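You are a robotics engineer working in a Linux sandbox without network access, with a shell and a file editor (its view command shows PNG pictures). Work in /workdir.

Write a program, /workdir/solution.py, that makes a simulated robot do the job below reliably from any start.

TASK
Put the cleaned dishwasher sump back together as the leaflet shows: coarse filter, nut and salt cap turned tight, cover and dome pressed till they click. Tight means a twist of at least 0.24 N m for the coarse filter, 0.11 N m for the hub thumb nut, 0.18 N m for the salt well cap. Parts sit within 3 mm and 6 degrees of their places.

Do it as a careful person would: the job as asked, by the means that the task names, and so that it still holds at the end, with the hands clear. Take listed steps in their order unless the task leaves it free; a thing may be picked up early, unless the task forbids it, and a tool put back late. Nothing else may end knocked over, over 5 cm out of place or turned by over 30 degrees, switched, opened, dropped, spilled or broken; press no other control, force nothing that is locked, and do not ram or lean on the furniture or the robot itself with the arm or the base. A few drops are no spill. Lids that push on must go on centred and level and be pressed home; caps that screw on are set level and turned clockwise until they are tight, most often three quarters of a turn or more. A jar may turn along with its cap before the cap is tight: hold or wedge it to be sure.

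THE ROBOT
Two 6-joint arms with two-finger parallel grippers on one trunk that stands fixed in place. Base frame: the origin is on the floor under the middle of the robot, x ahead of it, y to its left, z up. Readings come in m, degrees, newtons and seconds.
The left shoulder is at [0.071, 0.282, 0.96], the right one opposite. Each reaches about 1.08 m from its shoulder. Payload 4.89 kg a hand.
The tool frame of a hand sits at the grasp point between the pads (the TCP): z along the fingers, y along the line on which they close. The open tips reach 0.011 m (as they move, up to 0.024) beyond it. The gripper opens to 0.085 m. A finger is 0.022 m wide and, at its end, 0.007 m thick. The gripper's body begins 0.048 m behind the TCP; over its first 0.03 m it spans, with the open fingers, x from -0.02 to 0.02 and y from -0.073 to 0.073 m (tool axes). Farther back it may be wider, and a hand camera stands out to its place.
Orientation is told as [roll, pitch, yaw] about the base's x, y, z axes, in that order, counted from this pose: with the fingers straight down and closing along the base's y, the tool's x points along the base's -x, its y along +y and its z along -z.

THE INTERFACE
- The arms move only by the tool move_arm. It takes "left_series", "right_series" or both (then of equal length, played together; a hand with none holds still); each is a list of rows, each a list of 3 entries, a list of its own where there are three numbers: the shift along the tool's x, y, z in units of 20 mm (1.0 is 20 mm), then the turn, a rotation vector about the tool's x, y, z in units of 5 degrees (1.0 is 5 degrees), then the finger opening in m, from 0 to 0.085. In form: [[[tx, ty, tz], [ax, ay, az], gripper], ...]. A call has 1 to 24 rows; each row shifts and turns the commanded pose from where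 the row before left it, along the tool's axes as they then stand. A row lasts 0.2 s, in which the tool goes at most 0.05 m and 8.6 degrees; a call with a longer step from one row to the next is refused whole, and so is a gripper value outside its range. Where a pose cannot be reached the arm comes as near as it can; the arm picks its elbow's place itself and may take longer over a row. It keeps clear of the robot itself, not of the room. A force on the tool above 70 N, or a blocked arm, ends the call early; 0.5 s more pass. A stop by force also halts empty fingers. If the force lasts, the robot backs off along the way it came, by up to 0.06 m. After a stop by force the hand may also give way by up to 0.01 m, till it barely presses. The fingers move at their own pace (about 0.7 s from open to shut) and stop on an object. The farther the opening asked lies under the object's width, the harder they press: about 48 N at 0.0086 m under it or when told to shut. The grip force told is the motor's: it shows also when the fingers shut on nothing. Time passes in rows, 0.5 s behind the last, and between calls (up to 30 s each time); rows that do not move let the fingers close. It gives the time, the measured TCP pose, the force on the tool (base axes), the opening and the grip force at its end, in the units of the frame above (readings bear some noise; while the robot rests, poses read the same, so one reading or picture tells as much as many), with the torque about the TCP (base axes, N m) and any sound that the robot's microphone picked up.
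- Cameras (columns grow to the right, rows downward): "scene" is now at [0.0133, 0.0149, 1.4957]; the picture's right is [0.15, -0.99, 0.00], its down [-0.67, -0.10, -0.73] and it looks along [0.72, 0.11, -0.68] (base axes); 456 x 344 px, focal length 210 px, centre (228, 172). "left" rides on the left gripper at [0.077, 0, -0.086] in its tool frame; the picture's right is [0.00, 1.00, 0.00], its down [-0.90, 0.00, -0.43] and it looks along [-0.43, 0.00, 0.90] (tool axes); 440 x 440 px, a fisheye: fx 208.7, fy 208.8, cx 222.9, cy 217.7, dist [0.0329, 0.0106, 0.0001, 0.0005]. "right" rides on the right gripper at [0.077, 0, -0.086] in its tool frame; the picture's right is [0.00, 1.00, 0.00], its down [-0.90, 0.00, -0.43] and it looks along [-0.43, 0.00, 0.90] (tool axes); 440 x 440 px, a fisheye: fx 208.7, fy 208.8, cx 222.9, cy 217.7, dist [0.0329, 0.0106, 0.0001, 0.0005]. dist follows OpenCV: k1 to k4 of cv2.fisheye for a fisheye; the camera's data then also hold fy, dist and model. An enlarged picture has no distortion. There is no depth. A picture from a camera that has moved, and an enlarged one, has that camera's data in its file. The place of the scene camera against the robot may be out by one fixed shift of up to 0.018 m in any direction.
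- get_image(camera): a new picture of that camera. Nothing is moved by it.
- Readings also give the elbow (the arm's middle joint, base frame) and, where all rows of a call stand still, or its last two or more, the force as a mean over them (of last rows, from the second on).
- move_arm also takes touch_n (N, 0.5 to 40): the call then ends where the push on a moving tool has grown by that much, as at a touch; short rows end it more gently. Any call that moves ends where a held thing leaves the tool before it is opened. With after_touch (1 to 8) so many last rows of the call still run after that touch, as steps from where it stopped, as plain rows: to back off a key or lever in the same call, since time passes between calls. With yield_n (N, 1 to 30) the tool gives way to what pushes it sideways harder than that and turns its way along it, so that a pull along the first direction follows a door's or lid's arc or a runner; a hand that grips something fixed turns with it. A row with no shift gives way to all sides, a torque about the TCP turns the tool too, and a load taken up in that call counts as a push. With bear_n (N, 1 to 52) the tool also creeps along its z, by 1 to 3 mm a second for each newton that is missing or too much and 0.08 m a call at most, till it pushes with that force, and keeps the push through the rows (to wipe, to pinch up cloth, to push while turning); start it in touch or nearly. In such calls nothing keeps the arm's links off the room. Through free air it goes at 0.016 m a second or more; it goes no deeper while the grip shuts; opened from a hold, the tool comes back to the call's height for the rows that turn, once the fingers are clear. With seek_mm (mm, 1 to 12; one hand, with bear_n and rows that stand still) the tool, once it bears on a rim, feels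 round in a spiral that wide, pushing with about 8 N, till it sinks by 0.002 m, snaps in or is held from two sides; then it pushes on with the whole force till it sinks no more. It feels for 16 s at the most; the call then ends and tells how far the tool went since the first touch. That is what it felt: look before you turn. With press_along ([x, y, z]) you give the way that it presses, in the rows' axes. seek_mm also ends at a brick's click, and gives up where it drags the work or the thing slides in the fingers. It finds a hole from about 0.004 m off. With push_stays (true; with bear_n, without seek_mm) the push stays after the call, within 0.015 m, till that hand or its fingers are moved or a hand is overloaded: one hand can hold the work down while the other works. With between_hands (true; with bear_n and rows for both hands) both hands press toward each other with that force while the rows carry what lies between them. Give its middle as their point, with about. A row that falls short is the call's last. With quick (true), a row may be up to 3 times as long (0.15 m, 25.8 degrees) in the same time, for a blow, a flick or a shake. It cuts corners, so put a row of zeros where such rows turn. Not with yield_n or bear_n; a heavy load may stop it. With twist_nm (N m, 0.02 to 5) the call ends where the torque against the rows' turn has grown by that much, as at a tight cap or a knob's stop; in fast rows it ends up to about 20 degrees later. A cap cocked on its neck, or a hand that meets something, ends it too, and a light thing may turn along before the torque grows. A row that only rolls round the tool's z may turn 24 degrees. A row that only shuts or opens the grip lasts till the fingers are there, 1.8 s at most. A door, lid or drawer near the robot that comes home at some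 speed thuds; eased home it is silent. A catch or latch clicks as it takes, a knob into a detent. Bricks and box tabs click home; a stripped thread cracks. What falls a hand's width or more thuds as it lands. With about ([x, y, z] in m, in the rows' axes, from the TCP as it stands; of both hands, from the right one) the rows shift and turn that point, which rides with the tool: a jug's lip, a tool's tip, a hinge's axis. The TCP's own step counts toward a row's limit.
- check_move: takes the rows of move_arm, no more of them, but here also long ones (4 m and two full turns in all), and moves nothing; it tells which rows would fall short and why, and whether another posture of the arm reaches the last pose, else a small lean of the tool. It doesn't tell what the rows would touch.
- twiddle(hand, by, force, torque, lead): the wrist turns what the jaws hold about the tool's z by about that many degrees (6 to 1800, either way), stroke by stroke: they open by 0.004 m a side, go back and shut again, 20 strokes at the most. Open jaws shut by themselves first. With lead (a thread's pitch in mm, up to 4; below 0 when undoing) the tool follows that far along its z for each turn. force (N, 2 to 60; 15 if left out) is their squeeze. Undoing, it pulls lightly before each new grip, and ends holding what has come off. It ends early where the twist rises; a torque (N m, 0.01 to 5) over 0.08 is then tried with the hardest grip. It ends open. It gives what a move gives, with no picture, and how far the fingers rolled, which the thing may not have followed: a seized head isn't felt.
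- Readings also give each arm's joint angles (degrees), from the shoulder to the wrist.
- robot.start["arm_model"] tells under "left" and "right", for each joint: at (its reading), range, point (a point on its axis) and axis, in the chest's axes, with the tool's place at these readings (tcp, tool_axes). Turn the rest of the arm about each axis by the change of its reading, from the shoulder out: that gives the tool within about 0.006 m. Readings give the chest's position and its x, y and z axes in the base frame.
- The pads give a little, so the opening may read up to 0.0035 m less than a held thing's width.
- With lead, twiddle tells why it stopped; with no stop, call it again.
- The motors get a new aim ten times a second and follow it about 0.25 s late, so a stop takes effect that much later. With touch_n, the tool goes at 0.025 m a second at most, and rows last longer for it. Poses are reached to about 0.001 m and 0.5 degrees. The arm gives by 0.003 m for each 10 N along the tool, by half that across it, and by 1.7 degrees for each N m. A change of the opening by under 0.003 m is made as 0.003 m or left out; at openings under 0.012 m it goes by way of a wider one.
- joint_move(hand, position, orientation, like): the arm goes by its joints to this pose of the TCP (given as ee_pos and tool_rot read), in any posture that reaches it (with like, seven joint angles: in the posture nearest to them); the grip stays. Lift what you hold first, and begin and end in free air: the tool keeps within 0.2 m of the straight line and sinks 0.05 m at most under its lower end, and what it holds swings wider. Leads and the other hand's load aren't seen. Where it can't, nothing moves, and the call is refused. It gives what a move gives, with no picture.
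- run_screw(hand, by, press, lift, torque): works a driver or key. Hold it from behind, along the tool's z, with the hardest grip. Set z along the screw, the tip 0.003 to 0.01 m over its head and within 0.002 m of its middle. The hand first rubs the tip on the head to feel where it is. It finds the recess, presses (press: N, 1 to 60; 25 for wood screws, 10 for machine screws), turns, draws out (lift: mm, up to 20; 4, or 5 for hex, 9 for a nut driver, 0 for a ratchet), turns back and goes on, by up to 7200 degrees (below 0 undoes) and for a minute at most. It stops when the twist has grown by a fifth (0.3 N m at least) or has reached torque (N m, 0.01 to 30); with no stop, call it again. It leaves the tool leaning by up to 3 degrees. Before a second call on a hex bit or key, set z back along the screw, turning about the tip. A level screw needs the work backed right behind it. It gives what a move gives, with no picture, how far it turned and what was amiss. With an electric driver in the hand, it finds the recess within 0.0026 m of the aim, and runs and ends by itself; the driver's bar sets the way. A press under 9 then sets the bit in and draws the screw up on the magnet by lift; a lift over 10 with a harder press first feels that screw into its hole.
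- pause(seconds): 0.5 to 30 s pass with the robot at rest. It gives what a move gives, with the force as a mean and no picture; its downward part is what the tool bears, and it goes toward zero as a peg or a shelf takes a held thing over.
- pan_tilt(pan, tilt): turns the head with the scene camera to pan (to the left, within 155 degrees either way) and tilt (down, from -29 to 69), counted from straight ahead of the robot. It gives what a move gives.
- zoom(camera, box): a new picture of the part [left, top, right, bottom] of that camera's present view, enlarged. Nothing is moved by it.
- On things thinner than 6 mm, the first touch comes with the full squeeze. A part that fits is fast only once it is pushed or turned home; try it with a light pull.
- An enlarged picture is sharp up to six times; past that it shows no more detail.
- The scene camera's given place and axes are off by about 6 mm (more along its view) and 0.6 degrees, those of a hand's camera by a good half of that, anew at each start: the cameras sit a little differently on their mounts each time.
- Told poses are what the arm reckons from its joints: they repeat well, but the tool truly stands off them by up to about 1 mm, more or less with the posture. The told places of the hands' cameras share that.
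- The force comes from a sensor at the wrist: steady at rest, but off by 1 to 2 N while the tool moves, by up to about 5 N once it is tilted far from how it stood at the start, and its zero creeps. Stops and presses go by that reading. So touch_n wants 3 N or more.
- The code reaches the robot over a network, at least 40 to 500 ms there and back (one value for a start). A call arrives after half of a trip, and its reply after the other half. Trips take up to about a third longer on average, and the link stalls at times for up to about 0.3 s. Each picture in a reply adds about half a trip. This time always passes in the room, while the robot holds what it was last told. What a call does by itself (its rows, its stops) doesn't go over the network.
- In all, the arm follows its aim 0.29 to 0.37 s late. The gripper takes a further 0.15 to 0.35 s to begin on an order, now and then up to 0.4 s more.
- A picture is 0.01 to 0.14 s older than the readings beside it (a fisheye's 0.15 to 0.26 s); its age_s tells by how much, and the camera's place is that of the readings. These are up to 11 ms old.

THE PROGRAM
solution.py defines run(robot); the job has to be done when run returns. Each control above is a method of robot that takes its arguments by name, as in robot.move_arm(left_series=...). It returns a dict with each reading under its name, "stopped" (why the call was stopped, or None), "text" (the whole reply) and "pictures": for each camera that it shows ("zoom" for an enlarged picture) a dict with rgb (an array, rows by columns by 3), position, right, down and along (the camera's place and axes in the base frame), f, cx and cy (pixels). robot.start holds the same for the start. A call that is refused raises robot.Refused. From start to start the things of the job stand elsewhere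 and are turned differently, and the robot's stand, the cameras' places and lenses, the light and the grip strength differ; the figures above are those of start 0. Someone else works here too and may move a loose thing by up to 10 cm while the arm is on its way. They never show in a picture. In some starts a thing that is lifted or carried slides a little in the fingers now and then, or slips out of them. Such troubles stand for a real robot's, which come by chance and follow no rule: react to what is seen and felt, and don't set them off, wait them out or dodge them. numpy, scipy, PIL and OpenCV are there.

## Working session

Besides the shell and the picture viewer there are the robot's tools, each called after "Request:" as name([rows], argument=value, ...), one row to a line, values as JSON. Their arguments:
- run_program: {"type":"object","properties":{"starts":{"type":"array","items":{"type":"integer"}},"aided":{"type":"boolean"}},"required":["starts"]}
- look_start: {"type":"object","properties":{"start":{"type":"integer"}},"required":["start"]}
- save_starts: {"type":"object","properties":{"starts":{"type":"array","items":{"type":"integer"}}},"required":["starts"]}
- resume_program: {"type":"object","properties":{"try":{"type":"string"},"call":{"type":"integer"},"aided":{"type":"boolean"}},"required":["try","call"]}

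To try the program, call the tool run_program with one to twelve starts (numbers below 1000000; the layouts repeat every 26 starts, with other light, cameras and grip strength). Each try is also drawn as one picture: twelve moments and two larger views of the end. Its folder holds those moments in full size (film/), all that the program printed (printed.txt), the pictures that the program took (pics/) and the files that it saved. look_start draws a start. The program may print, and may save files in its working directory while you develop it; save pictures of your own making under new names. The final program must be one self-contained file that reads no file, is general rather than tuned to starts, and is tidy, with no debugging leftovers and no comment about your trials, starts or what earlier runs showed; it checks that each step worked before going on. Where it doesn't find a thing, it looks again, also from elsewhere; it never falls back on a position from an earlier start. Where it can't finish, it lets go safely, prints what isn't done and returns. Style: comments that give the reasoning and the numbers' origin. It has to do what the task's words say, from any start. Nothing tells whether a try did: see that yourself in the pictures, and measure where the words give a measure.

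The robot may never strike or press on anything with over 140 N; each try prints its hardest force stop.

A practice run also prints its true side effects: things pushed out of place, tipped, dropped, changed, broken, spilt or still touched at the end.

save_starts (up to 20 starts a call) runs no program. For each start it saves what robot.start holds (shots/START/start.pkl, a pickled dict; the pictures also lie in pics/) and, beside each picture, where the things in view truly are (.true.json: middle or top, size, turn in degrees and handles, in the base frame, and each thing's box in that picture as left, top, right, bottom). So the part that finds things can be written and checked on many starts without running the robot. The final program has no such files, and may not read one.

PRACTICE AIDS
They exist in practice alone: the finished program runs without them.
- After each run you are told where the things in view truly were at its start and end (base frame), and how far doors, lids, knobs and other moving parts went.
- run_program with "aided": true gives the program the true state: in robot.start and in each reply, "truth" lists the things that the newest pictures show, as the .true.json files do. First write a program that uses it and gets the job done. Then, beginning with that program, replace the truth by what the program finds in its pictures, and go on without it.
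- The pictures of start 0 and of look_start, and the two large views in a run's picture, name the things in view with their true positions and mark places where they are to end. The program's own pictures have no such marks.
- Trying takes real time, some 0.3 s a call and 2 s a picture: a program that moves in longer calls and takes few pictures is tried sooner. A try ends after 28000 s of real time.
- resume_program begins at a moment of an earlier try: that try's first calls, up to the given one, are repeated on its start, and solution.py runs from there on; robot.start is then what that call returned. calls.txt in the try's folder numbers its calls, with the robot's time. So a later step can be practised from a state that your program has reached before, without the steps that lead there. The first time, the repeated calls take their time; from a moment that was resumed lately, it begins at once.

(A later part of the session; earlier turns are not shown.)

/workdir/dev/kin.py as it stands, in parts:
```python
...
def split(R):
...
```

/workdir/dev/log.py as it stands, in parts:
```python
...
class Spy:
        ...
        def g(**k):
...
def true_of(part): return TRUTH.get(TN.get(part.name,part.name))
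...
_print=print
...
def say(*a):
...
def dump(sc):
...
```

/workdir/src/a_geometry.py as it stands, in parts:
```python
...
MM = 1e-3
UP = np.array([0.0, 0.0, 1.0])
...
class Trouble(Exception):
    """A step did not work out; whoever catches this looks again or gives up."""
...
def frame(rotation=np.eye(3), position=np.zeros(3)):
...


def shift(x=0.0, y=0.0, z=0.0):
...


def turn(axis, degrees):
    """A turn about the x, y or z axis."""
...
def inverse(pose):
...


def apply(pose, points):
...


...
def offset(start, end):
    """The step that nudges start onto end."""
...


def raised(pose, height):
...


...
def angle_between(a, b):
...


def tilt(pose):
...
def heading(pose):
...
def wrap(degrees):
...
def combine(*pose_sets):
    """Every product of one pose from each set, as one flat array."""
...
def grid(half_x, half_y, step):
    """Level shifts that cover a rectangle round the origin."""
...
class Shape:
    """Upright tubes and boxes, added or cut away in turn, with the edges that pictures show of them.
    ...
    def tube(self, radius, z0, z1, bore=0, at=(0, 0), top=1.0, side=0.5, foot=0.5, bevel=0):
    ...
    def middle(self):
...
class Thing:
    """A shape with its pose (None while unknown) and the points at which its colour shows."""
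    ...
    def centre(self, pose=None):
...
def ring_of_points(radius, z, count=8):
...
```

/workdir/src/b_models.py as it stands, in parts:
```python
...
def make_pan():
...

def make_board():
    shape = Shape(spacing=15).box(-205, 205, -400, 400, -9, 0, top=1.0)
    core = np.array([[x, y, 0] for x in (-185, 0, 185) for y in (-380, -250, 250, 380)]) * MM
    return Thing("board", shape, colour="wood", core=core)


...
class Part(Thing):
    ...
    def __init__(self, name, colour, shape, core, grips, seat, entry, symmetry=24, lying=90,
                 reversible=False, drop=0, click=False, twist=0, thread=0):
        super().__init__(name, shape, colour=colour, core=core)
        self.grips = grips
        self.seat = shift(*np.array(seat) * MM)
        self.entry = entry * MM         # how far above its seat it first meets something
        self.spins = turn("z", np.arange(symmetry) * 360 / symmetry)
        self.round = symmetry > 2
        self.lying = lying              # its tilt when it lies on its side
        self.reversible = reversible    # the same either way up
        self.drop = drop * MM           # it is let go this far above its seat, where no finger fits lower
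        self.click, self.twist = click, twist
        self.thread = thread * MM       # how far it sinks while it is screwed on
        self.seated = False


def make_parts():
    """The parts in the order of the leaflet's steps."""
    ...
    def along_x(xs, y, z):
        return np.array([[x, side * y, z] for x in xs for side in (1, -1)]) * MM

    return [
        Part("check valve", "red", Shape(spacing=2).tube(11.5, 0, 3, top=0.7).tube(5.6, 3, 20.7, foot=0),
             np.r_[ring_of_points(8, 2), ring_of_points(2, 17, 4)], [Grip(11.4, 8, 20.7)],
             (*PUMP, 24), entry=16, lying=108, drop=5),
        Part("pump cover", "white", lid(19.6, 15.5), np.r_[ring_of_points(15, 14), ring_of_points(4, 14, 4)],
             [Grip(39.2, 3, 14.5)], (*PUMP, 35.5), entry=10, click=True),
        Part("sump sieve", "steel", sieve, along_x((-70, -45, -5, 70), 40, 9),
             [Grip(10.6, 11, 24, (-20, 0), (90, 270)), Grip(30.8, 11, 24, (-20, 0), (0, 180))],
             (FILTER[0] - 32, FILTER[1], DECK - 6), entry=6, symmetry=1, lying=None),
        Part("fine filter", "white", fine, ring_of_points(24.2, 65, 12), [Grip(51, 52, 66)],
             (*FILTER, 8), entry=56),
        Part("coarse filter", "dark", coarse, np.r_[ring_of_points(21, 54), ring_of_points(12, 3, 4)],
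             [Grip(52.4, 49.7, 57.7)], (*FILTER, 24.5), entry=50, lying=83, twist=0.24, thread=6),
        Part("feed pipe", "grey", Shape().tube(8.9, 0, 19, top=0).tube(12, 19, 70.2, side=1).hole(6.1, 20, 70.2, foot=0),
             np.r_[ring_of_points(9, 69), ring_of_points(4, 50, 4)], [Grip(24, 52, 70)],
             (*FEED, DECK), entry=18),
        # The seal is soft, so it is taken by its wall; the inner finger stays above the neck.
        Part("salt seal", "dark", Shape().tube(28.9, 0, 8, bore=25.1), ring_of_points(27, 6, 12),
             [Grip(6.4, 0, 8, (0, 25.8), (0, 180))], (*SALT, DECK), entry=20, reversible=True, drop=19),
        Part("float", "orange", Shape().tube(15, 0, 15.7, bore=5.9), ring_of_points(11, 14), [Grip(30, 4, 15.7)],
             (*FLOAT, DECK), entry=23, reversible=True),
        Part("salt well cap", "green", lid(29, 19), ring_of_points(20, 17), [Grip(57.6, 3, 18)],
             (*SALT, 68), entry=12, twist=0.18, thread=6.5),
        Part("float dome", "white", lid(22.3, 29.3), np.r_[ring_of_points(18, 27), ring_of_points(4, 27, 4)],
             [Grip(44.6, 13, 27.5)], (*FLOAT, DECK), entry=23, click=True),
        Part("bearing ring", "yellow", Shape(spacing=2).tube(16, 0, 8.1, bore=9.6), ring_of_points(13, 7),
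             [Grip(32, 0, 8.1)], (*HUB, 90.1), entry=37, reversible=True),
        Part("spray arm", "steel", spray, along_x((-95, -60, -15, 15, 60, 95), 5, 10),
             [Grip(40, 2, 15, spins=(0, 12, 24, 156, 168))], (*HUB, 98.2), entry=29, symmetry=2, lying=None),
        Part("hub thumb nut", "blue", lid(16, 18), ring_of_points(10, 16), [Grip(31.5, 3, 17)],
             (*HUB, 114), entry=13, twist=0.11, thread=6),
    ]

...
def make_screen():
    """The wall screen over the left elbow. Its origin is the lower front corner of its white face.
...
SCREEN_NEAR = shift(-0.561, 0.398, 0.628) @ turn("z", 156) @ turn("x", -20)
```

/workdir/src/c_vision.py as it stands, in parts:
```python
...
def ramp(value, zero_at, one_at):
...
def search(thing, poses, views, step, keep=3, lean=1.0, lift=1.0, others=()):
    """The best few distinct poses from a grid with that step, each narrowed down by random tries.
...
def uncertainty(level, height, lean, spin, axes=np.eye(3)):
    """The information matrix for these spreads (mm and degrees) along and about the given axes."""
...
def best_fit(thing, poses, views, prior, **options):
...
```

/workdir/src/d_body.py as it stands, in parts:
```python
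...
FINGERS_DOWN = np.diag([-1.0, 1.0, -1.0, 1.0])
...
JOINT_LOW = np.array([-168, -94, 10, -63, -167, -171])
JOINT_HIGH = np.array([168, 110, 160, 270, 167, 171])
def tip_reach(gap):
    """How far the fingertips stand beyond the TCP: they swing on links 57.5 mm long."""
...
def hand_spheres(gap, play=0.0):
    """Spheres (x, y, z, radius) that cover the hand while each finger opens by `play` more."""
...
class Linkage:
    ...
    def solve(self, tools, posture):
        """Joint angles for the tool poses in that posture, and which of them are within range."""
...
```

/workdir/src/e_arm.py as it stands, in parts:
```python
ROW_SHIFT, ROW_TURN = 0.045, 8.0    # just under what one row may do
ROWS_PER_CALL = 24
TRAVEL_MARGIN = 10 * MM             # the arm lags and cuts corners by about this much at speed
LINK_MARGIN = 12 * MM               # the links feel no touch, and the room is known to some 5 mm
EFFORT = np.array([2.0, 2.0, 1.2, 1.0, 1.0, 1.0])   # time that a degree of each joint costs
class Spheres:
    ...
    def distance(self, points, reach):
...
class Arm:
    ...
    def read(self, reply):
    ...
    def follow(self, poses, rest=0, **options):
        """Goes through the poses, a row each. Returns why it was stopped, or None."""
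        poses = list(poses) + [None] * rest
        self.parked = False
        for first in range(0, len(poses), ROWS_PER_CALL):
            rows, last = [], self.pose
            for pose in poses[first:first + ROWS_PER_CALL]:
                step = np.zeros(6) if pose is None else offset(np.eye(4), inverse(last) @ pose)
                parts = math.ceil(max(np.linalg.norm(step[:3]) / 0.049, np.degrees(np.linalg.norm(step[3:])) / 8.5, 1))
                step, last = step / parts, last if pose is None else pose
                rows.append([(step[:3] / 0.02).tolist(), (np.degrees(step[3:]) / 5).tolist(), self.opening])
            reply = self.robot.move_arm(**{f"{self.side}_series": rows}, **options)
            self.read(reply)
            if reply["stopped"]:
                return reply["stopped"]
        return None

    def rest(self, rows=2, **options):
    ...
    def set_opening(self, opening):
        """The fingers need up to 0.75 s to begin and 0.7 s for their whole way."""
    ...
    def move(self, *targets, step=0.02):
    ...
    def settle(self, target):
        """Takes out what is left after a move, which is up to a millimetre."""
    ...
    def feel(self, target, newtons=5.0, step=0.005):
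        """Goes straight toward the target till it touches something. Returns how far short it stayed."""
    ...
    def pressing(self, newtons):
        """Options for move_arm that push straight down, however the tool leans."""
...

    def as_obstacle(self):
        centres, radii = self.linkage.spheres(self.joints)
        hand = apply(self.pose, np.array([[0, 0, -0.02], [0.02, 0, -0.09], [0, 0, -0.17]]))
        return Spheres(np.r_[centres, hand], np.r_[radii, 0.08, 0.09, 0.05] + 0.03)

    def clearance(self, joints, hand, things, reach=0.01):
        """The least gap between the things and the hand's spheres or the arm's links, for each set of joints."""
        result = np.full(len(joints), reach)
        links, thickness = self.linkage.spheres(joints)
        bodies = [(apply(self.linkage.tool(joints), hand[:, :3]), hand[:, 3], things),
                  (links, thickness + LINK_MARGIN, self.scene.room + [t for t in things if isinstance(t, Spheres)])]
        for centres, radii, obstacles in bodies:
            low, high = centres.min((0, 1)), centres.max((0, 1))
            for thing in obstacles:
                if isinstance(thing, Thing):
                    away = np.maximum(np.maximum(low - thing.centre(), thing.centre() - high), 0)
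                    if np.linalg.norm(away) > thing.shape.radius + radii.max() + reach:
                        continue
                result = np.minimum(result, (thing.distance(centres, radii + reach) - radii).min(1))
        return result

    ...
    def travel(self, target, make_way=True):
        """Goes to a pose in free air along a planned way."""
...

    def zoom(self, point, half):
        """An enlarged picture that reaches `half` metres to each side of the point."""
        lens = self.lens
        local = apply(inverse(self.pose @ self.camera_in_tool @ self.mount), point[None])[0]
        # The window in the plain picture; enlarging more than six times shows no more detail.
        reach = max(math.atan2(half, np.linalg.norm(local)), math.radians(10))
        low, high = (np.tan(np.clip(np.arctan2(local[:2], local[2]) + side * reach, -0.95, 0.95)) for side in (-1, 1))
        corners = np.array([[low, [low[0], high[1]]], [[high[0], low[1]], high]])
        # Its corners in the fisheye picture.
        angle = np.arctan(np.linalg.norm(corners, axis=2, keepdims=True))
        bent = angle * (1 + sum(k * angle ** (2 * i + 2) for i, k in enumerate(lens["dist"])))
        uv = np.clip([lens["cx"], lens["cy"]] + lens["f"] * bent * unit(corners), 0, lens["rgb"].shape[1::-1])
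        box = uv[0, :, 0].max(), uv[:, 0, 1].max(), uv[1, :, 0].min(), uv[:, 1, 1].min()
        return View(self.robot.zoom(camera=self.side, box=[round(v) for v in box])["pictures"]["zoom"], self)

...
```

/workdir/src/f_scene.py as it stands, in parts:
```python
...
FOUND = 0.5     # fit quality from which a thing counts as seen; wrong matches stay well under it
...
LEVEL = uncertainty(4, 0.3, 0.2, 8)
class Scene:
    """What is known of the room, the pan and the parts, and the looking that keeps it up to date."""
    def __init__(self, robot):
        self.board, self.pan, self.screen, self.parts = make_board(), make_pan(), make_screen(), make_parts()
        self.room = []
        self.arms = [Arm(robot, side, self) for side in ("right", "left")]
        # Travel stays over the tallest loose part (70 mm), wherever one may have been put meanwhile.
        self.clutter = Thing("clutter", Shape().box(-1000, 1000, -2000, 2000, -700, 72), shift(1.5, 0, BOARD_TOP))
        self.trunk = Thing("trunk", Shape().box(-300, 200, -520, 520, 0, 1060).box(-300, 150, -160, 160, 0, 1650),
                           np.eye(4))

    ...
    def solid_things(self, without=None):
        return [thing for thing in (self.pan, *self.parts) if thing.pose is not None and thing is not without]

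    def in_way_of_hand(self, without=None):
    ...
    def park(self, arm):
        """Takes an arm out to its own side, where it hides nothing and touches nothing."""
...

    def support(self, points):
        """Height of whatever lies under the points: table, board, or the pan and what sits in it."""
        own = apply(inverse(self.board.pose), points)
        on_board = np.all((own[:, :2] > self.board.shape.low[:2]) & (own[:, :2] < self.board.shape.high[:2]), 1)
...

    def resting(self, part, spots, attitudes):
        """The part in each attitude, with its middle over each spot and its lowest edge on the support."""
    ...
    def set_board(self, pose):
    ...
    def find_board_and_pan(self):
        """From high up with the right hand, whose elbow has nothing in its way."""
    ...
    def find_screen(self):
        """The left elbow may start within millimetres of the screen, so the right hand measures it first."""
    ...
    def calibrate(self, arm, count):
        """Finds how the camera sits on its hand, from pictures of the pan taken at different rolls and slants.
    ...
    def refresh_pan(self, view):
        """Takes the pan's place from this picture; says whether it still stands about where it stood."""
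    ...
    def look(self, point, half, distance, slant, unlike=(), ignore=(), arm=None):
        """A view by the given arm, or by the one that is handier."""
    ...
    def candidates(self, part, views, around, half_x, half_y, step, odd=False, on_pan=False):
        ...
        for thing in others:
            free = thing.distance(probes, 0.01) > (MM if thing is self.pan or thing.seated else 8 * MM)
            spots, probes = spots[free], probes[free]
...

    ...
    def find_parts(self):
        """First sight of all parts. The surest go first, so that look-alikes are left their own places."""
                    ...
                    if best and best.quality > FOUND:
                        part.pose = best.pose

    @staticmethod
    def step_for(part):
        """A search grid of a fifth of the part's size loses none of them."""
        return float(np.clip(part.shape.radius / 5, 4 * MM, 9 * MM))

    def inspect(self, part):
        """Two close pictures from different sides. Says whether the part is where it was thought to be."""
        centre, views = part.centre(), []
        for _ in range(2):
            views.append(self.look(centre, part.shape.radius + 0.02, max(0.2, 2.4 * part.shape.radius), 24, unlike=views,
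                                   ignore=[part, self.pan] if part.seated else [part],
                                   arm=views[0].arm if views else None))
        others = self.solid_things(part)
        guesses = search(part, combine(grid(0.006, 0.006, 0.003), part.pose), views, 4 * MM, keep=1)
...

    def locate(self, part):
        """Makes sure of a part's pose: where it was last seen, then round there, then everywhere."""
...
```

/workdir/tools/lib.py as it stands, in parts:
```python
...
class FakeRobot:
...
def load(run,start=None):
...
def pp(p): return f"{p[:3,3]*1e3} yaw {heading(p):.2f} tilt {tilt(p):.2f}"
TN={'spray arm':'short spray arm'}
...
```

```bash
cd /workdir && python - <<'E'
s=open('src/b_models.py').read()
s=s.replace('''def make_board():''','''def make_holder():
    """The wooden ring on the board in which the feed pipe may stand."""
    return Thing("holder", Shape(spacing=2).tube(14, 0, 13, bore=11), colour="wood",
                 core=np.r_[ring_of_points(12.5, 13), ring_of_points(3, 0, 4)])


def make_board():''')
s=s.replace('''reversible=False, drop=0, click=False, twist=0, thread=0):''','''reversible=False, short=0, click=False, twist=0, soft=False):''')
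s=s.replace('''        self.drop = drop * MM           # it is let go this far above its seat, where no finger fits lower
        self.click, self.twist = click, twist
        self.thread = thread * MM       # how far it sinks while it is screwed on
        self.seated = False''','''        self.short = short * MM         # it is let go this far above its seat: on its thread, its catch or for the fingers
        self.click, self.twist, self.soft = click, twist, soft
        self.fast = not (click or twist)
        self.seated = False''')
s=s.replace('drop=5','short=5').replace('drop=19','short=18, soft=True').replace('thread=6.5','short=6.5').replace('thread=6','short=6')
s=s.replace('entry=10, click=True','entry=10, short=3, click=True').replace('entry=23, click=True','entry=23, short=3, click=True')
open('src/b_models.py','w').write(s)

s=open('src/e_arm.py').read()
s=s.replace('''(links, thickness + LINK_MARGIN, self.scene.room + [t for t in things if isinstance(t, Spheres)])]''',
'''(links, thickness + LINK_MARGIN,
                   self.scene.room + [self.scene.clutter] + [t for t in things if isinstance(t, Spheres)])]''')
open('src/e_arm.py','w').write(s)

s=open('src/f_scene.py').read()
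s=s.replace('''        self.board, self.pan, self.screen, self.parts = make_board(), make_pan(), make_screen(), make_parts()
''','''        self.board, self.holder, self.screen = make_board(), make_holder(), make_screen()
        self.pan, self.parts = make_pan(), make_parts()
''')
s=s.replace('(self.pan, *self.parts) if thing.pose','(self.pan, self.holder, *self.parts) if thing.pose')
s=s.replace('''> (MM if thing is self.pan or thing.seated else 8 * MM)''','''> (8 * MM if thing in self.parts and not thing.seated else MM)''')
s=s.replace('''                        part.pose = best.pose

    @staticmethod''','''                        part.pose = best.pose
        guesses = search(self.holder, combine(self.board.pose, grid(0.19, 0.38, 0.004)), views, 0.004, lean=0, lift=0,
                         others=self.solid_things())
        holder = best_fit(self.holder, guesses, views, LEVEL, others=self.solid_things())
        self.holder.pose = holder.pose if holder.quality > 0.8 * FOUND else None

    @staticmethod''')
s=s.replace('''        centre, views = part.centre(), []
        for _ in range(2):
            views.append(self.look(centre, part.shape.radius + 0.02, max(0.2, 2.4 * part.shape.radius), 24, unlike=views,
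                                   ignore=[part, self.pan] if part.seated else [part],
                                   arm=views[0].arm if views else None))
''','''        centre, views = part.centre(), []
        ignore = [part] + ([self.pan] + [p for p in self.parts if p.seated]) * self.over_pan(centre)
        for _ in range(2):
            views.append(self.look(centre, part.shape.radius + 0.02, max(0.2, 2.4 * part.shape.radius), 24, views, ignore,
                                   arm=views[0].arm if views else None))
''')
s=s.replace('''    def support(self, points):''','''    def over_pan(self, point):
        return bool(np.all(np.abs(apply(inverse(self.pan.pose), point[None])[0, :2]) < -self.pan.shape.low[:2]))

    def support(self, points):''')
open('src/f_scene.py','w').write(s)
E
cat > src/g_grasps.py <<'E'


# -------------------------------------------------------------------- grasps

PLAY = 5 * MM       # each open finger stays this far from the part
SQUEEZE = 4 * MM    # an opening this far under a part's width presses with about 19 N
# Far things can only be reached with a leaning tool, and lying ones are taken from the side.
PITCHES = [0, 180] + [sign * pitch for pitch in (8, 16, 24, 32, 42, 52, 65, 83, 100, 115, 130, 150) for sign in (1, -1)]
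BITES = (2.5, 3.5, 5, 6.5, 8, 10)   # mm that the fingertips reach past the near end of the held face
GOOD_ENOUGH = 6.0   # the cost of a carry up to which no regrasp is looked for


@dataclass
class Grasp:
    tool: np.ndarray    # the tool's pose in the part's frame
    width: float
    cost: float
    play: float = PLAY


def grasps_of(part):
    """All ways to hold a part in which only the pads touch it. Long contacts and upright tools cost least."""
    grasps = []
    for rank, grip in enumerate(part.grips):
        width, band = grip.width * MM, grip.z1 - grip.z0
        tip, hand = tip_reach(width), hand_spheres(width + 2 * MM, PLAY - MM)
        contact = np.linspace((*grip.at, grip.z0), (*grip.at, grip.z1), 40) * MM
        for spin, pitch, bite in itertools.product(grip.spins, PITCHES, BITES):
            angle = math.radians(pitch)
            near = grip.z0 + band * (0.5 + np.clip(math.cos(angle), -0.5, 0.5))
            # A leaning pad holds with its lower corner, so that this corner need not reach deep.
            tool = shift(*np.array([*grip.at, near]) * MM) @ turn("z", spin) @ FINGERS_DOWN @ turn("y", pitch) \
                @ shift(4 * MM * math.sin(2 * angle), 0, bite * MM - tip)
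            x, _, z = apply(inverse(tool), contact).T
            length = band * np.mean((np.abs(x) < 9.5 * MM) & (z < tip))
            if length > 2.2 and np.min(part.shape.distance(apply(tool, hand[:, :3])) - hand[:, 3]) > -0.5 * MM:
                lean = min(abs(pitch), 45) / (12 if part.soft else 30)
                grasps.append(Grasp(tool, width, 6 / length + 3 / bite + lean ** 2 + rank))
    return grasps


def pushes_on(part):
    """Poses for pressing a part home: shut fingers on a lid's middle, or a finger on each side of the seal."""
    width, top = 2 * 25.4 * MM * part.soft, part.shape.high[2]
    return [Grasp(shift(z=top) @ FINGERS_DOWN @ turn("y", pitch) @ shift(9 * MM * np.sign(pitch), 0, -tip_reach(width)),
                  width, (pitch / 12) ** 2, play=0) for pitch in PITCHES if abs(pitch) < 35]


class Site:
    """A place for a part, with what it costs each arm to come down onto it by each grasp and at each spin."""

    def __init__(self, scene, part, pose, grasps, low=0.0, entry=0.0):
        self.pose, self.grasps, self.low, self.entry = pose, grasps, low, entry
        bottom = apply(pose, part.shape.edges[:, 0])[:, 2].min()
        clutter = scene.clutter.pose[2, 3] + scene.clutter.shape.high[2]
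        self.top = max(clutter + TRAVEL_MARGIN + 2 * MM - bottom, entry + 15 * MM, low + 25 * MM)
        self.tools = pose @ part.spins @ np.array([grasp.tool for grasp in grasps])[:, None]
        self.things = scene.in_way_of_hand(part)
        self.costs = {arm: self.rate(arm, self.tools, grasps) for arm in scene.arms if arm.calibrated}

    def rate(self, arm, tools, grasps):
        """Infinite where the arm does not reach or the hand would touch something, and higher near those limits."""
        levels = [level for level in self.low + np.array([0, 8, 20, 45]) * MM if level < self.top] + [self.top]
        joints, reachable = arm.linkage.solve(np.array([raised(tools, level) for level in levels]), arm.posture)
        spare = np.minimum(joints - JOINT_LOW, JOINT_HIGH - joints).min((0, -1))
        cost = 1.5 * ramp(spare, 15, 0) + np.abs(joints[0, ..., 5]) / 400 + 2 * (1 + tools[..., 2, 2])
        cost[~reachable.all(0) | (tools[..., 2, 2] > -0.25)] = np.inf
        room = np.full(cost.shape, np.inf)
        for width, play in {(grasp.width, grasp.play) for grasp in grasps}:
            alike = np.array([grasp.width == width for grasp in grasps])[:, None]
            for level in joints:
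                alive = alike & np.isfinite(cost) & (room > 0.3 * MM)
                if alive.any():
                    room[alive] = np.minimum(room[alive], arm.clearance(level[alive], hand_spheres(width, play),
                                                                        self.things, reach=5 * MM))
        return np.where(room > 0.3 * MM, cost + 1.5 * ramp(room, 4 * MM, 0) ** 2, np.inf)

    def best_tool(self, arm, index):
        return self.tools[index, np.argmin(self.costs[arm][index])]


@dataclass
class Carry:
    cost: float
    arm: Arm
    index: int      # of the grasp
    start: Site
    end: Site


def best_carry(start, end):
    """The cheapest arm and grasp that work at both sites."""
    carries = []
    for arm in start.costs:
        costs = start.costs[arm].min(1) + end.costs[arm].min(1) + [grasp.cost for grasp in start.grasps]
        carries.append(Carry(costs.min() + 0.2 * arm.parked, arm, int(costs.argmin()), start, end))
    return min(carries, key=lambda carry: carry.cost)


def free_spots(scene, part):
    """Well spread points on the board with room for the part and the fingers, those near the robot first."""
    size = np.linalg.norm(part.shape.high[:2]) if not part.round else part.shape.radius
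    spots = combine(scene.board.pose, grid(0.195 - min(size, 0.05), 0.385 - min(size, 0.05), 0.01))[:, :3, 3]
    room = np.min([thing.distance(spots + [0, 0, 4 * MM], 0.2) for thing in scene.solid_things(part)], 0)
    cost = spots[:, 0] + 0.3 * np.linalg.norm(spots - part.centre(), axis=1) - 3 * np.minimum(room, size + 0.04)
    cost[room < min(size + 0.012, 0.055)] = np.inf
    while np.isfinite(cost).any():
        spot = spots[cost.argmin()]
        cost[np.linalg.norm(spots - spot, axis=1) < 0.09] = np.inf
        yield spot


def stops_for(scene, part):
    """Poses in which the part can be set down for a new grasp. Lying ones come last, as round parts may roll."""
    spots = list(itertools.islice(free_spots(scene, part), 8))
    yaws = turn("z", heading(scene.board.pose) + np.arange(0, 360 / (1 if part.round else len(part.spins)), 45))
    ways = [np.eye(4)[None] if part.round else yaws]
    if part.round and tilt(part.pose) > 45:
        ways.append(combine(yaws, turn("y", part.lying)))
    others = scene.solid_things(part)
    for attitudes in ways:
        for spot in spots:
            for pose in scene.resting(part, spot[None], attitudes):
                outline = apply(pose, part.shape.edges[:, 0])
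                on_board = np.all(scene.support(outline[::7]) > scene.board.pose[2, 3] - MM)
                if on_board and min(thing.distance(outline, 0.02).min() for thing in others) > 8 * MM:
                    yield pose


def plan_carry(scene, part, grasps):
    """The next carry on the part's way: to its seat if one grasp will do, else to a stop from which one will."""
    start = Site(scene, part, part.pose, grasps)
    seat = Site(scene, part, scene.pan.pose @ part.seat, grasps, part.short, part.entry)
    first = best_carry(start, seat)
    total, reached, leading_on = first.cost, [], []
    regrasp = 3.0   # the cost of setting a part down and looking at it again
    for pose in itertools.islice(stops_for(scene, part), 48):
        if total < GOOD_ENOUGH + len(reached):
            break
        stop = Site(scene, part, pose, grasps)
        there, onward = best_carry(start, stop), best_carry(stop, seat)
        ways = [(there.cost + onward.cost + regrasp, there)]
        if not np.isfinite(total):
            ways += [(a.cost + best_carry(a.end, stop).cost + onward.cost + 2 * regrasp, a) for a in reached]
            ways += [(there.cost + best_carry(stop, b.start).cost + b.cost + 2 * regrasp, there) for b in leading_on]
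        total, first = min(ways + [(total, first)], key=lambda way: way[0])
        reached += [there] * bool(np.isfinite(there.cost))
        leading_on += [onward] * bool(np.isfinite(onward.cost))
    if not np.isfinite(total):
        raise Trouble(f"no grasp brings the {part.name} to its seat")
    return first
E
cat > tools/p1.py <<'E'
exec(open('/workdir/tools/lib.py').read())
def truth_scene(n):
    sc=Scene(FakeRobot(n)); T={}
    for f in glob.glob(f'/workdir/shots/{n}/pics/*.true.json'):
        for x in json.load(open(f))['things']: T[x['name']]=x
    stand={0:(.87,.13),2:(.87,-.07),4:(.82,.13),5:(.867,.096),6:(.82,-.02),9:(.87,.13),10:(.87,.08),11:(.87,.08)}.get(n,(.82,.03))
    b=shift(*stand,.749); sc.screen.pose=b@SCREEN_NEAR; sc.set_board(b); sc.holder.pose=b@shift(.041,-.212)
    t=T['sump pan']; sc.pan.pose=shift(*t['centre'][:2],.749)@turn('z',t['yaw'])@shift(*-sc.pan.shape.middle[:2])
    for p in sc.parts:
        t=T.get(TN.get(p.name,p.name))
        if t: p.pose=shift(*t['centre'])@turn('z',t['yaw'])@turn('y',t['tilt'])@shift(*-p.shape.middle)
    for a in sc.arms: a.calibrated=True
    return sc
def gdesc(g,part):
    z=g.tool[:3,2]; return f"pitch {angle_between(z,-UP):.0f} w{g.width*1e3:.0f} c{g.cost:.1f} tipz {(g.tool[:3,3]+z*tip_reach(g.width))[2]*1e3:.1f}"
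if __name__=='__main__':
  for n in map(int,sys.argv[1:]):
    sc=truth_scene(n); print('== layout',n)
    for p in sc.parts:
        if p.pose is None: print(p.name,'unseen'); p.pose=sc.pan.pose@p.seat; p.seated=True; continue
        G=grasps_of(p); t0=time.time(); out=[]
        for k in range(4):
            try: c=plan_carry(sc,p,G)
            except Trouble as e: out.append(str(e)); break
            out.append(f"{c.arm.side[0]} {c.cost:.1f} {gdesc(G[c.index],p)}"+('' if c.end.entry else f" -> {pp(c.end.pose)}")); p.pose=c.end.pose
            if c.end.entry: break
        p.pose=sc.pan.pose@p.seat; p.seated=True
        print(f"{p.name:14s} n{len(G)} {time.time()-t0:.1f}s",' | '.join(out))
E
python tools/p1.py 4 0
```

```text
== layout 4
check valve    n119 1.6s l 2.2 pitch 8 w11 c1.9 tipz 15.9
pump cover     n156 1.9s l 1.0 pitch 0 w39 c0.9 tipz 4.5
sump sieve     n360 0.3s l 1.0 pitch 0 w11 c0.9 tipz 14.0
fine filter    n152 2.3s l 1.6 pitch 0 w51 c1.4 tipz 59.5
coarse filter  n156 1.9s l 4.9 pitch 52 w52 c3.6 tipz 56.8
feed pipe      n156 2.1s l 1.0 pitch 8 w24 c1.0 tipz 60.3
salt seal      n192 2.7s r 7.0 pitch 16 w6 c5.3 tipz 6.2
float          n156 2.0s l 1.6 pitch 8 w30 c1.5 tipz 9.4
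salt well cap  n156 2.8s r 0.9 pitch 0 w58 c0.9 tipz 8.0
float dome     n156 2.1s l 1.1 pitch 8 w45 c1.0 tipz 17.8
bearing ring   n156 2.3s l 2.1 pitch 0 w32 c1.8 tipz 3.1
spray arm      n579 0.8s r 3.0 pitch 32 w40 c2.1 tipz 10.1
hub thumb nut  n156 2.8s l 0.9 pitch 0 w32 c0.9 tipz 7.0
== layout 0
check valve    n119 1.4s l 3.4 pitch 24 w11 c2.4 tipz 17.3
pump cover     n156 0.7s l 2.6 pitch 24 w39 c1.7 tipz 8.4
sump sieve     n360 0.2s l 3.2 pitch 16 w11 c1.2 tipz 15.0
fine filter    n152 1.0s l 2.9 pitch 16 w51 c2.0 tipz 61.8
coarse filter  n156 0.5s l 4.5 pitch 42 w52 c3.2 tipz 55.5
feed pipe      n156 1.8s r 1.1 pitch 8 w24 c1.0 tipz 60.3
salt seal      n192 1.5s l 4.5 pitch 8 w6 c3.0 tipz 4.7
float          n156 1.7s r 3.3 pitch 24 w30 c2.3 tipz 12.3
salt well cap  n156 3.9s r 1.9 pitch 24 w58 c1.5 tipz 10.1 -> [ 720. -210.  749.] yaw 0.00 tilt 0.00 | l 1.3 pitch 16 w58 c1.2 tipz 9.0
float dome     n156 2.2s r 2.6 pitch 32 w45 c2.0 tipz 20.9
bearing ring   n156 2.3s l 2.1 pitch 0 w32 c1.8 tipz 3.1
spray arm      n579 1.0s l 1.3 pitch 8 w40 c1.0 tipz 5.3
hub thumb nut  n156 3.0s l 0.9 pitch 0 w32 c0.9 tipz 7.0
```

```bash
cd /workdir && cat > src/h_job.py <<'E'


# ----------------------------------------------------------------------- job

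GIVE = 0.3 * MM     # how far the arm gives for each newton along the tool
STEPS_PER_PART = 12


class Job:
    """Takes each part to its seat and fastens it; what is seen after one step decides the next."""

    def __init__(self, robot):
        self.scene = Scene(robot)

    def prepare(self):
        scene, (right, left) = self.scene, self.scene.arms
        scene.find_board_and_pan()
        scene.calibrate(right, 6)
        scene.find_screen()
        scene.calibrate(left, 5)
        scene.find_parts()

    def seat_of(self, part):
        return self.scene.pan.pose @ part.seat

    def misfit(self, part):
        """How far the part is beside its seat and above it, and by how many degrees it leans or is turned."""
        seat = self.seat_of(part)
        away = part.centre() - part.centre(seat)
        turned = 0 if part.round else min(abs(wrap(heading(part.pose) - heading(pose))) for pose in seat @ part.spins)
        return np.linalg.norm(away[:2]), away[2], max(tilt(part.pose), turned)

    def install(self, part):
        grasps, reason = grasps_of(part), "it does not stay in its seat"
        for _ in range(STEPS_PER_PART):
            try:
                self.scene.locate(part)
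                beside, above, degrees = self.misfit(part)
                # Within two thirds of the task's 3 mm and 6 degrees, as far as the play in the seat allows.
                if beside < 2.6 * MM and abs(above) < 2 * MM and degrees < 4.5 and part.fast:
                    part.seated = True
                    return
                if part.soft and beside < 6 * MM and degrees < 35 and above < part.entry:
                    self.push_down(part)
                elif part.click and beside < 3 * MM and degrees < 8 and above < part.short + 3 * MM:
                    self.press(part)
                elif part.twist and beside < 3 * MM and degrees < 5 and above < part.short + 3 * MM:
                    self.screw(part, grasps)
                else:
                    self.carry(part, plan_carry(self.scene, part, grasps))
            except Trouble as trouble:
                reason = trouble
                self.let_go()
        raise Trouble(f"{part.name}: {reason}")

    # ---- carrying

    def carry(self, part, carry):
        arm, grasp = carry.arm, carry.start.grasps[carry.index]
        part.fast = not (part.click or part.twist)
        taken_at = self.pick(arm, part, grasp, carry.start.best_tool(arm, carry.index), carry.start.top)
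        try:
            self.put(arm, part, grasp, carry.end.best_tool(arm, carry.index), carry.end)
        except Trouble:
            if self.holds(arm, grasp):
                self.put(arm, part, grasp, taken_at, carry.start)
            raise

    @staticmethod
    def holds(arm, grasp):
        """Empty fingers go to the opening asked; a rigid part stops them at its width."""
        return arm.held is not None and abs(arm.gap - grasp.width) < 2.8 * MM and arm.squeeze > 5

    def pick(self, arm, part, grasp, tool, top):
        """Returns the tool pose at which the part was taken."""
        arm.opening = min(grasp.width + 2 * PLAY, 0.085)
        arm.travel(raised(tool, top))
        if arm.feel(raised(tool, 25 * MM), 4) > 3 * MM:
            raise Trouble(f"something is in the way to the {part.name}")
        # Someone may have moved it meanwhile, and this hand's own camera tells best where the fingers must go.
        view = arm.zoom(part.centre(), part.shape.radius + 0.012, rest=2)
        seen = fit(part, part.pose, [view], uncertainty(2, 0.3, 1, 2), others=self.scene.solid_things(part))
        moved = part.centre(seen.pose) - part.centre()
        if seen.quality < 0.8 * FOUND or np.linalg.norm(moved) > 4 * MM:
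            raise Trouble(f"the {part.name} is no longer where it was")
        part.pose, tool = shift(*moved) @ part.pose, shift(*moved) @ tool
        arm.settle(raised(tool, 20 * MM))
        if arm.feel(tool, 4, step=0.003) > 2 * MM:
            raise Trouble(f"the fingers do not get round the {part.name}")
        arm.settle(tool)
        arm.set_opening(0 if part.soft else grasp.width - SQUEEZE)
        arm.held, arm.in_hand = part, inverse(grasp.tool)
        if self.holds(arm, grasp):
            arm.move(raised(tool, 10 * MM), step=0.004)
        if not self.holds(arm, grasp) or arm.move(raised(tool, top), step=0.012) or not self.holds(arm, grasp):
            raise Trouble(f"the {part.name} is not in the fingers")
        return tool

    def look_in_hand(self, arm, grasp):
        """Updates how the part sits in the fingers. The pads fix it sideways, but it can slide and swing between them."""
        part, tip = arm.held, np.array([[0, 0, tip_reach(grasp.width) - 3 * MM]])
        pose = arm.pose @ arm.in_hand
        view = arm.zoom(part.centre(pose), min(part.shape.radius + 0.012, 0.11), rest=2)
        pivot, axes = apply(arm.pose, tip)[0], arm.pose[:3, [2, 0, 1]]

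        def prior(*spreads):
            to_pivot = np.eye(6)
            to_pivot[:3, 3:] = np.cross(np.eye(3), pivot - pose[:3, 3]).T
            return to_pivot.T @ uncertainty(*spreads, axes) @ to_pivot

        still = fit(part, pose, [view], prior(0.7, 0.7, 0.7, 0.7))
        along, down, swing = np.meshgrid(np.arange(-12, 13, 3) * MM, np.arange(-3, 13, 3) * MM, np.arange(-60, 61, 6))
        slides = combine(arm.pose @ shift(*tip[0]), shift(along, 0, down) @ turn("y", swing), shift(*-tip[0]) @ arm.in_hand)
        slid = best_fit(part, [pose] + search(part, slides, [view], 3 * MM, keep=2, lean=0.5), [view], prior(4, 1, 3, 15))
        seen = slid if slid.quality > still.quality + 0.05 else still
        if seen.quality < 0.7 * FOUND:
            raise Trouble(f"the {part.name} is not to be made out in the fingers")
        part.pose, arm.in_hand = seen.pose, inverse(arm.pose) @ seen.pose

    def aim(self, arm, grasp, goal, site):
        """The tool pose that puts the held part at the goal. A round one is spun as suits the arm."""
        part, tool = arm.held, goal @ inverse(arm.in_hand)
        spins = np.arange(-30, 31, 7.5) if part.round else np.zeros(1)
        if part.round:
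            spins = spins + heading(inverse(goal) @ arm.pose @ arm.in_hand)
        tools = goal @ turn("z", spins) @ inverse(arm.in_hand)
        costs = site.rate(arm, tools[None], [grasp])[0] + np.abs(spins - spins.mean()) / 10
        if not np.isfinite(costs.min()):
            raise Trouble(f"the {part.name} has slid too far in the fingers")
        return tools[costs.argmin()]

    def put(self, arm, part, grasp, tool, site):
        scene, goal = self.scene, tool @ grasp.tool_inverse
        on_pan = inverse(scene.pan.pose) @ goal
        arm.travel(raised(tool, site.top))
        for attempt in range(3):
            if not self.holds(arm, grasp):
                raise Trouble(f"the {part.name} has slipped out of the fingers")
            self.look_in_hand(arm, grasp)
            if site.entry:
                self.check_pan(arm, goal[:3, 3])
                goal = scene.pan.pose @ on_pan
            tool = self.aim(arm, grasp, goal, site)
            arm.move(raised(tool, site.top))
            arm.settle(raised(tool, site.top))
            weight = arm.force[2]
            short = self.lower(arm, tool, site)
            if short > site.low + 2 * MM and attempt > 0 and not part.soft:
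                arm.rest(3, seek_mm=4, **arm.pressing(8))
                arm.unload(weight)
                short = self.lower(arm, frame(arm.pose[:3, :3], [*arm.pose[:2, 3], tool[2, 3]]), site)
            if short < site.low + 2 * MM or not site.entry:
                break
            arm.move(raised(arm.pose, site.top - short), step=0.01)
        else:
            raise Trouble(f"the {part.name} does not go into its seat")
        arm.unload(weight)
        part.pose = arm.pose @ arm.in_hand
        arm.held = None
        arm.set_opening(grasp.width + 2 * PLAY)
        if site.entry and not (part.click or part.twist):
            part.pose = goal
        arm.move(raised(arm.pose, 10 * MM), step=0.004)
        arm.move(raised(tool, site.top), step=0.012)

    @staticmethod
    def lower(arm, tool, site):
        """Goes down till it touches, slowly from where that may happen. Returns the height left."""
        near = raised(tool, site.entry + 5 * MM)
        if arm.pose[2, 3] < near[2, 3] or arm.feel(near) < 2 * MM:
            # The arm gives by 1.5 mm before it feels 5 N.
            arm.feel(raised(tool, -4 * MM), step=0.002)
        return arm.pose[2, 3] - tool[2, 3]

    def check_pan(self, arm, point):
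        if not self.scene.refresh_pan(arm.zoom(point, 0.11)):
            self.scene.pan_moved = True
            raise Trouble("the pan is no longer where it was")

    def let_go(self):
        """After trouble: sets down whatever is still held, and lifts the hands clear."""
        for arm in self.scene.arms:
            if arm.parked:
                continue
            part, arm.held = arm.held, None
            if part and arm.squeeze > 5 and arm.gap > 3 * MM:
                weight = arm.force[2]
                arm.feel(raised(arm.pose, self.scene.board.pose[2, 3] - arm.pose[2, 3]), 4, step=0.003)
                arm.unload(weight)
            if part:
                part.pose = arm.pose @ arm.in_hand
                arm.set_opening(arm.gap + 2 * PLAY)
            height = self.scene.board.pose[2, 3] + 0.11 - arm.pose[2, 3]
            if height > 0:
                arm.feel(raised(arm.pose, height), 10)

    # ---- fastening

    def reach_over(self, part, height):
        """Brings the fingers over a part that stands that high in its seat. Returns the arm and its pushing pose."""
        site = Site(self.scene, part, self.seat_of(part), pushes_on(part), entry=height)
        costs = {arm: site.costs[arm].min(1) + [push.cost for push in site.grasps] + 0.5 * arm.parked for arm in site.costs}
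        arm = min(costs, key=lambda a: costs[a].min())
        if not np.isfinite(costs[arm].min()):
            raise Trouble(f"no finger reaches the {part.name}")
        index, before = costs[arm].argmin(), self.scene.pan.pose
        arm.opening = site.grasps[index].width
        arm.travel(raised(site.best_tool(arm, index), site.top))
        self.check_pan(arm, site.pose[:3, 3])
        tool = self.scene.pan.pose @ inverse(before) @ site.best_tool(arm, index)
        arm.settle(raised(tool, site.top))
        return arm, tool, site

    def push_down(self, part):
        arm, tool, site = self.reach_over(part, part.entry + 10 * MM)
        arm.feel(raised(tool, 0.5 * MM), step=0.003)
        arm.move(raised(tool, site.top), step=0.01)
        part.pose = self.seat_of(part)

    def press(self, part):
        """Push fits take up to 45 N; the push grows only till the click is heard."""
        arm, tool, site = self.reach_over(part, part.entry)
        self.lower(arm, tool, site)
        for newtons in (15, 28, 40, 50):
            heard = len(arm.sounds)
            arm.rest(8, **arm.pressing(newtons))
            if len(arm.sounds) > heard:
                break
        part.fast = True
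        arm.move(raised(tool, site.top), step=0.01)
        part.pose = self.seat_of(part)

    def best_stroke(self, part, grasps):
        """Arm, grasp, first spin and arc (degrees) for turning the part clockwise in long strokes."""
        grasps = [grasp for grasp in grasps if grasp.tool[2, 2] < -0.7]
        site = Site(self.scene, part, self.seat_of(part), grasps, entry=part.short)
        count, strokes = len(part.spins), []
        for arm, costs in site.costs.items():
            for length in range(2, count * 2 // 3):
                worst = np.max([np.roll(costs, i, 1) for i in range(length + 1)], 0)
                total = worst + np.array([grasp.cost for grasp in grasps])[:, None] + 16 / length + 0.2 * arm.parked
                index, first = np.unravel_index(total.argmin(), total.shape)
                strokes.append((total.min(), arm, grasps[index], first * 360 / count, length * 360 / count))
        cost, *stroke = min(strokes, key=lambda s: s[0])
        if not np.isfinite(cost):
            raise Trouble(f"no hand can turn the {part.name}")
        return (*stroke, site.top)

    def screw(self, part, grasps):
        """Turns the part about its own axis, stroke by stroke, till the wrist feels it tight."""
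        arm, grasp, first, arc, top = self.best_stroke(part, grasps)
        height, turned = self.misfit(part)[1], 0.0

        def tool_at(spin, above):
            return self.seat_of(part) @ shift(z=above) @ turn("z", first - spin) @ grasp.tool

        def progress():
            return (first - heading(inverse(self.seat_of(part)) @ arm.pose @ grasp.tool_inverse) + 30) % 360 - 30

        def twist():
            lever = arm.pose[:3, 3] - self.seat_of(part)[:3, 3]
            return arm.torque[2] + np.cross(lever, arm.force)[2]

        arm.opening = grasp.width + 2 * PLAY
        arm.travel(raised(tool_at(0, 0), top))
        self.check_pan(arm, self.seat_of(part)[:3, 3])
        arm.settle(raised(tool_at(0, 0), top))
        if arm.feel(tool_at(0, height), 4) > 2 * MM:
            raise Trouble(f"the fingers do not get round the {part.name}")
        while turned < 1800:
            arm.settle(tool_at(0, height))
            arm.rest(3)
            unloaded, weight = twist(), arm.force[2]
            arm.set_opening(grasp.width - SQUEEZE)
            if abs(arm.gap - grasp.width) > 2.8 * MM:
                raise Trouble(f"the {part.name} is not in the fingers")
            gripped = arm.pose[2, 3]
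            while progress() < arc - 3 and not part.fast:
                above = arm.pose[2, 3] - tool_at(0, 0)[2, 3]
                if twist() - unloaded < 0.1:
                    spins = np.linspace(progress(), arc, math.ceil((arc - progress()) / 5) + 1)[1:ROWS_PER_CALL - 1]
                    arm.follow(tool_at(spins, above), rest=2, twist_nm=0.15, **arm.pressing(4))
                else:
                    arm.follow([tool_at(progress() + 3, above)], rest=3)
                part.fast = twist() - unloaded > 1.5 * part.twist + 0.06
            turned += progress()
            arm.unload(weight)
            height = max(height + arm.pose[2, 3] - gripped, -MM)
            arm.set_opening(grasp.width + 2 * PLAY)
            if part.fast:
                break
            arm.follow(tool_at(np.linspace(progress(), 0, math.ceil(progress() / 7.5) + 1)[1:], height), rest=1)
        arm.move(raised(arm.pose, top), step=0.01)
        part.pose = self.seat_of(part)
E
python - <<'E'
s=open('/workdir/src/e_arm.py').read()
s=s.replace('''    def as_obstacle(self):''','''    def unload(self, weight):
        """Backs off till it barely presses; else the hand would spring down when the fingers open."""
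        for _ in range(2):
            push = self.force[2] - weight
            if push > 3:
                self.move(raised(self.pose, GIVE * (push - 1.5)))

    def as_obstacle(self):''')
s=s.replace('''ROWS_PER_CALL = 24
''','''ROWS_PER_CALL = 24
GIVE = 0.3 * MM                     # how far the arm gives for each newton along the tool
''')
s=s.replace('''    def zoom(self, point, half):
        """An enlarged picture that reaches `half` metres to each side of the point."""
''','''    def zoom(self, point, half, rest=0):
        """An enlarged picture that reaches `half` metres to each side of the point."""
        self.rest(rest)
''')
s=s.replace('''        poses = list(poses) + [None] * rest
        self.parked = False
''','''        self.parked &= len(poses) == 0
        poses = list(poses) + [None] * rest
''')
open('/workdir/src/e_arm.py','w').write(s)
s=open('/workdir/src/h_job.py').read()
s=s.replace("GIVE = 0.3 * MM     # how far the arm gives for each newton along the tool\n","").replace("grasp.tool_inverse","inverse(grasp.tool)").replace("part, tool = arm.held, goal @ inverse(arm.in_hand)","part = arm.held")
open('/workdir/src/h_job.py','w').write(s)
E
cat > dev/t_job.py <<'E'
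def wrapm(cls,name,post=None,pre=None):
    f=getattr(cls,name)
    def g(self,*a,**k):
        old=TAG[0]; TAG[0]=name+':'+next((x.name for x in a if isinstance(x,Part)),old.split(':')[-1])
        if pre: pre(self,*a,**k)
        try: r=f(self,*a,**k)
        finally: TAG[0]=old
        if post: post(self,r,*a,**k)
        return r
    setattr(cls,name,g)
def terr(part):
    t=true_of(part)
    return '' if t is None or part.pose is None else f" truth-err {(part.centre()-t['centre'])*1e3} ttilt {t['tilt']}"
FITS=[]
_fit=fit
def fit(thing,*a,**k):
    r=_fit(thing,*a,**k); FITS.append((thing.name,round(float(r.quality),2))); return r
def fq():
    r=[q for _,q in FITS][-14:]; FITS.clear(); return r
def gdesc(g):
    z=g.tool[:3,2]; return f"pitch {angle_between(z,-UP):.0f} w{g.width*1e3:.0f} c{g.cost:.1f} tipz {(g.tool[:3,3]+z*tip_reach(g.width))[2]*1e3:.1f}"
def mis(p):
    b,a,d=JOB[0].misfit(p); return f"beside {b*1e3:.1f} above {a*1e3:.1f} deg {d:.1f}"
JOB=[None]
wrapm(Scene,'calibrate',lambda s,r,arm,n:say(arm.side,'mount',offset(np.eye(4),arm.mount)*1e3,'pan',pp(s.pan.pose)))
wrapm(Scene,'find_screen',lambda s,r:say('screen',pp(inverse(s.board.pose)@s.screen.pose)))
wrapm(Scene,'find_parts',lambda s,r:[say('  found',p.name,pp(p.pose),terr(p)) for p in s.parts+[s.holder]])
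wrapm(Scene,'survey')
wrapm(Scene,'inspect',lambda s,r,p:say('inspect',p.name,r,pp(p.pose),terr(p),mis(p) if s.over_pan(p.centre()) else '',fq()),lambda *a:fq())
wrapm(Scene,'refresh_pan',lambda s,r,v:say('  pan',r,pp(s.pan.pose),fq()),lambda *a:fq())
wrapm(Job,'install',None,lambda s,p:say('=====',p.name))
wrapm(Job,'carry',None,lambda s,p,c:say('carry',c.arm.side,f'{c.cost:.1f}',gdesc(c.start.grasps[c.index]),'seat' if c.end.entry else pp(c.end.pose)))
wrapm(Job,'pick',lambda s,r,arm,p,g,t,top:say('  picked, corrected by',(r[:3,3]-t[:3,3])*1e3,'gap',arm.gap,arm.squeeze,fq()),lambda *a:fq())
wrapm(Job,'look_in_hand',lambda s,r,arm,g:say('  in hand',(arm.in_hand[:3,3]-inverse(g.tool)[:3,3])*1e3,np.degrees(offset(inverse(g.tool),arm.in_hand)[3:]),terr(arm.held),fq()),lambda *a:fq())
wrapm(Job,'put'); wrapm(Job,'let_go'); wrapm(Job,'push_down',None,lambda s,p:say('push down'))
wrapm(Job,'press',lambda s,r,p:say('pressed',[a.sounds for a in s.scene.arms]))
wrapm(Job,'screw',lambda s,r,p,g:say('screwed',p.fast))
wrapm(Job,'best_stroke',lambda s,r,p,g:say('stroke',r[0].side,gdesc(r[1]),r[2:4]))
_lower=Job.lower
def _lw(arm,tool,site):
    r=_lower(arm,tool,site); say(f'  lowered, short {r*1e3:.1f} F',arm.force); return r
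Job.lower=staticmethod(_lw)
ONLY=None
def run(robot):
    job=JOB[0]=Job(Spy(robot)); sc=job.scene
    try:
        job.prepare()
        for p in sc.parts:
            job.install(p)
        for a in sc.arms: sc.park(a)
        say('ALL DONE')
    except Exception: say(traceback.format_exc()); _print('FAILED')
    finally: dump(sc)
E
./mk t_job
```

```text
(no output)
```

Request:
run_program(starts=[4], aided=true)

```text
start 4: the program ran to its end; ended at 2158 s after 488 calls; force stops 0; side effects: none; picture: runs/022_start4/film.png
truly, at the start (base frame, m): sump pan middle [0.847, 0.13, 0.812], turned -90.0 degrees; check valve middle [0.625, 0.426, 0.759], turned 84.0 degrees; sump sieve middle [0.785, 0.395, 0.761], turned -90.0 degrees; fine filter middle [0.649, 0.344, 0.782], turned 29.0 degrees; bearing ring middle [0.674, -0.035, 0.753], turned 55.0 degrees; short spray arm middle [0.67, 0.13, 0.757], turned -90.0 degrees; float middle [0.776, -0.175, 0.757], turned 141.0 degrees; salt seal middle [0.975, -0.094, 0.753], turned 58.0 degrees; feed pipe middle [0.674, -0.261, 0.784], turned 152.0 degrees; pump cover middle [0.896, 0.413, 0.757], turned 7.0 degrees; coarse filter middle [0.816, 0.525, 0.77], turned 61.0 degrees; hub thumb nut middle [0.717, -0.14, 0.758], turned 22.0 degrees; float dome middle [0.75, -0.073, 0.763], turned -138.0 degrees; salt well cap middle [0.865, -0.242, 0.758], turned 47.0 degrees
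truly, at the end (base frame, m): sump pan middle [0.847, 0.13, 0.812], turned -90.0 degrees; check valve middle [0.625, 0.426, 0.759], turned 84.0 degrees; sump sieve middle [0.785, 0.395, 0.761], turned -90.0 degrees; fine filter middle [0.649, 0.344, 0.782], turned 29.0 degrees; bearing ring middle [0.674, -0.035, 0.753], turned 55.0 degrees; short spray arm middle [0.67, 0.13, 0.757], turned -90.0 degrees; float middle [0.776, -0.175, 0.757], turned 141.0 degrees; salt seal middle [0.975, -0.094, 0.753], turned 58.0 degrees; feed pipe middle [0.674, -0.261, 0.784], turned 152.0 degrees; pump cover middle [0.896, 0.413, 0.757], turned 7.0 degrees; coarse filter middle [0.816, 0.525, 0.77], turned 61.0 degrees; hub thumb nut middle [0.717, -0.14, 0.758], turned 22.0 degrees; float dome middle [0.75, -0.073, 0.763], turned -138.0 degrees; salt well cap middle [0.865, -0.242, 0.758], turned 47.0 degrees
FAILED
```

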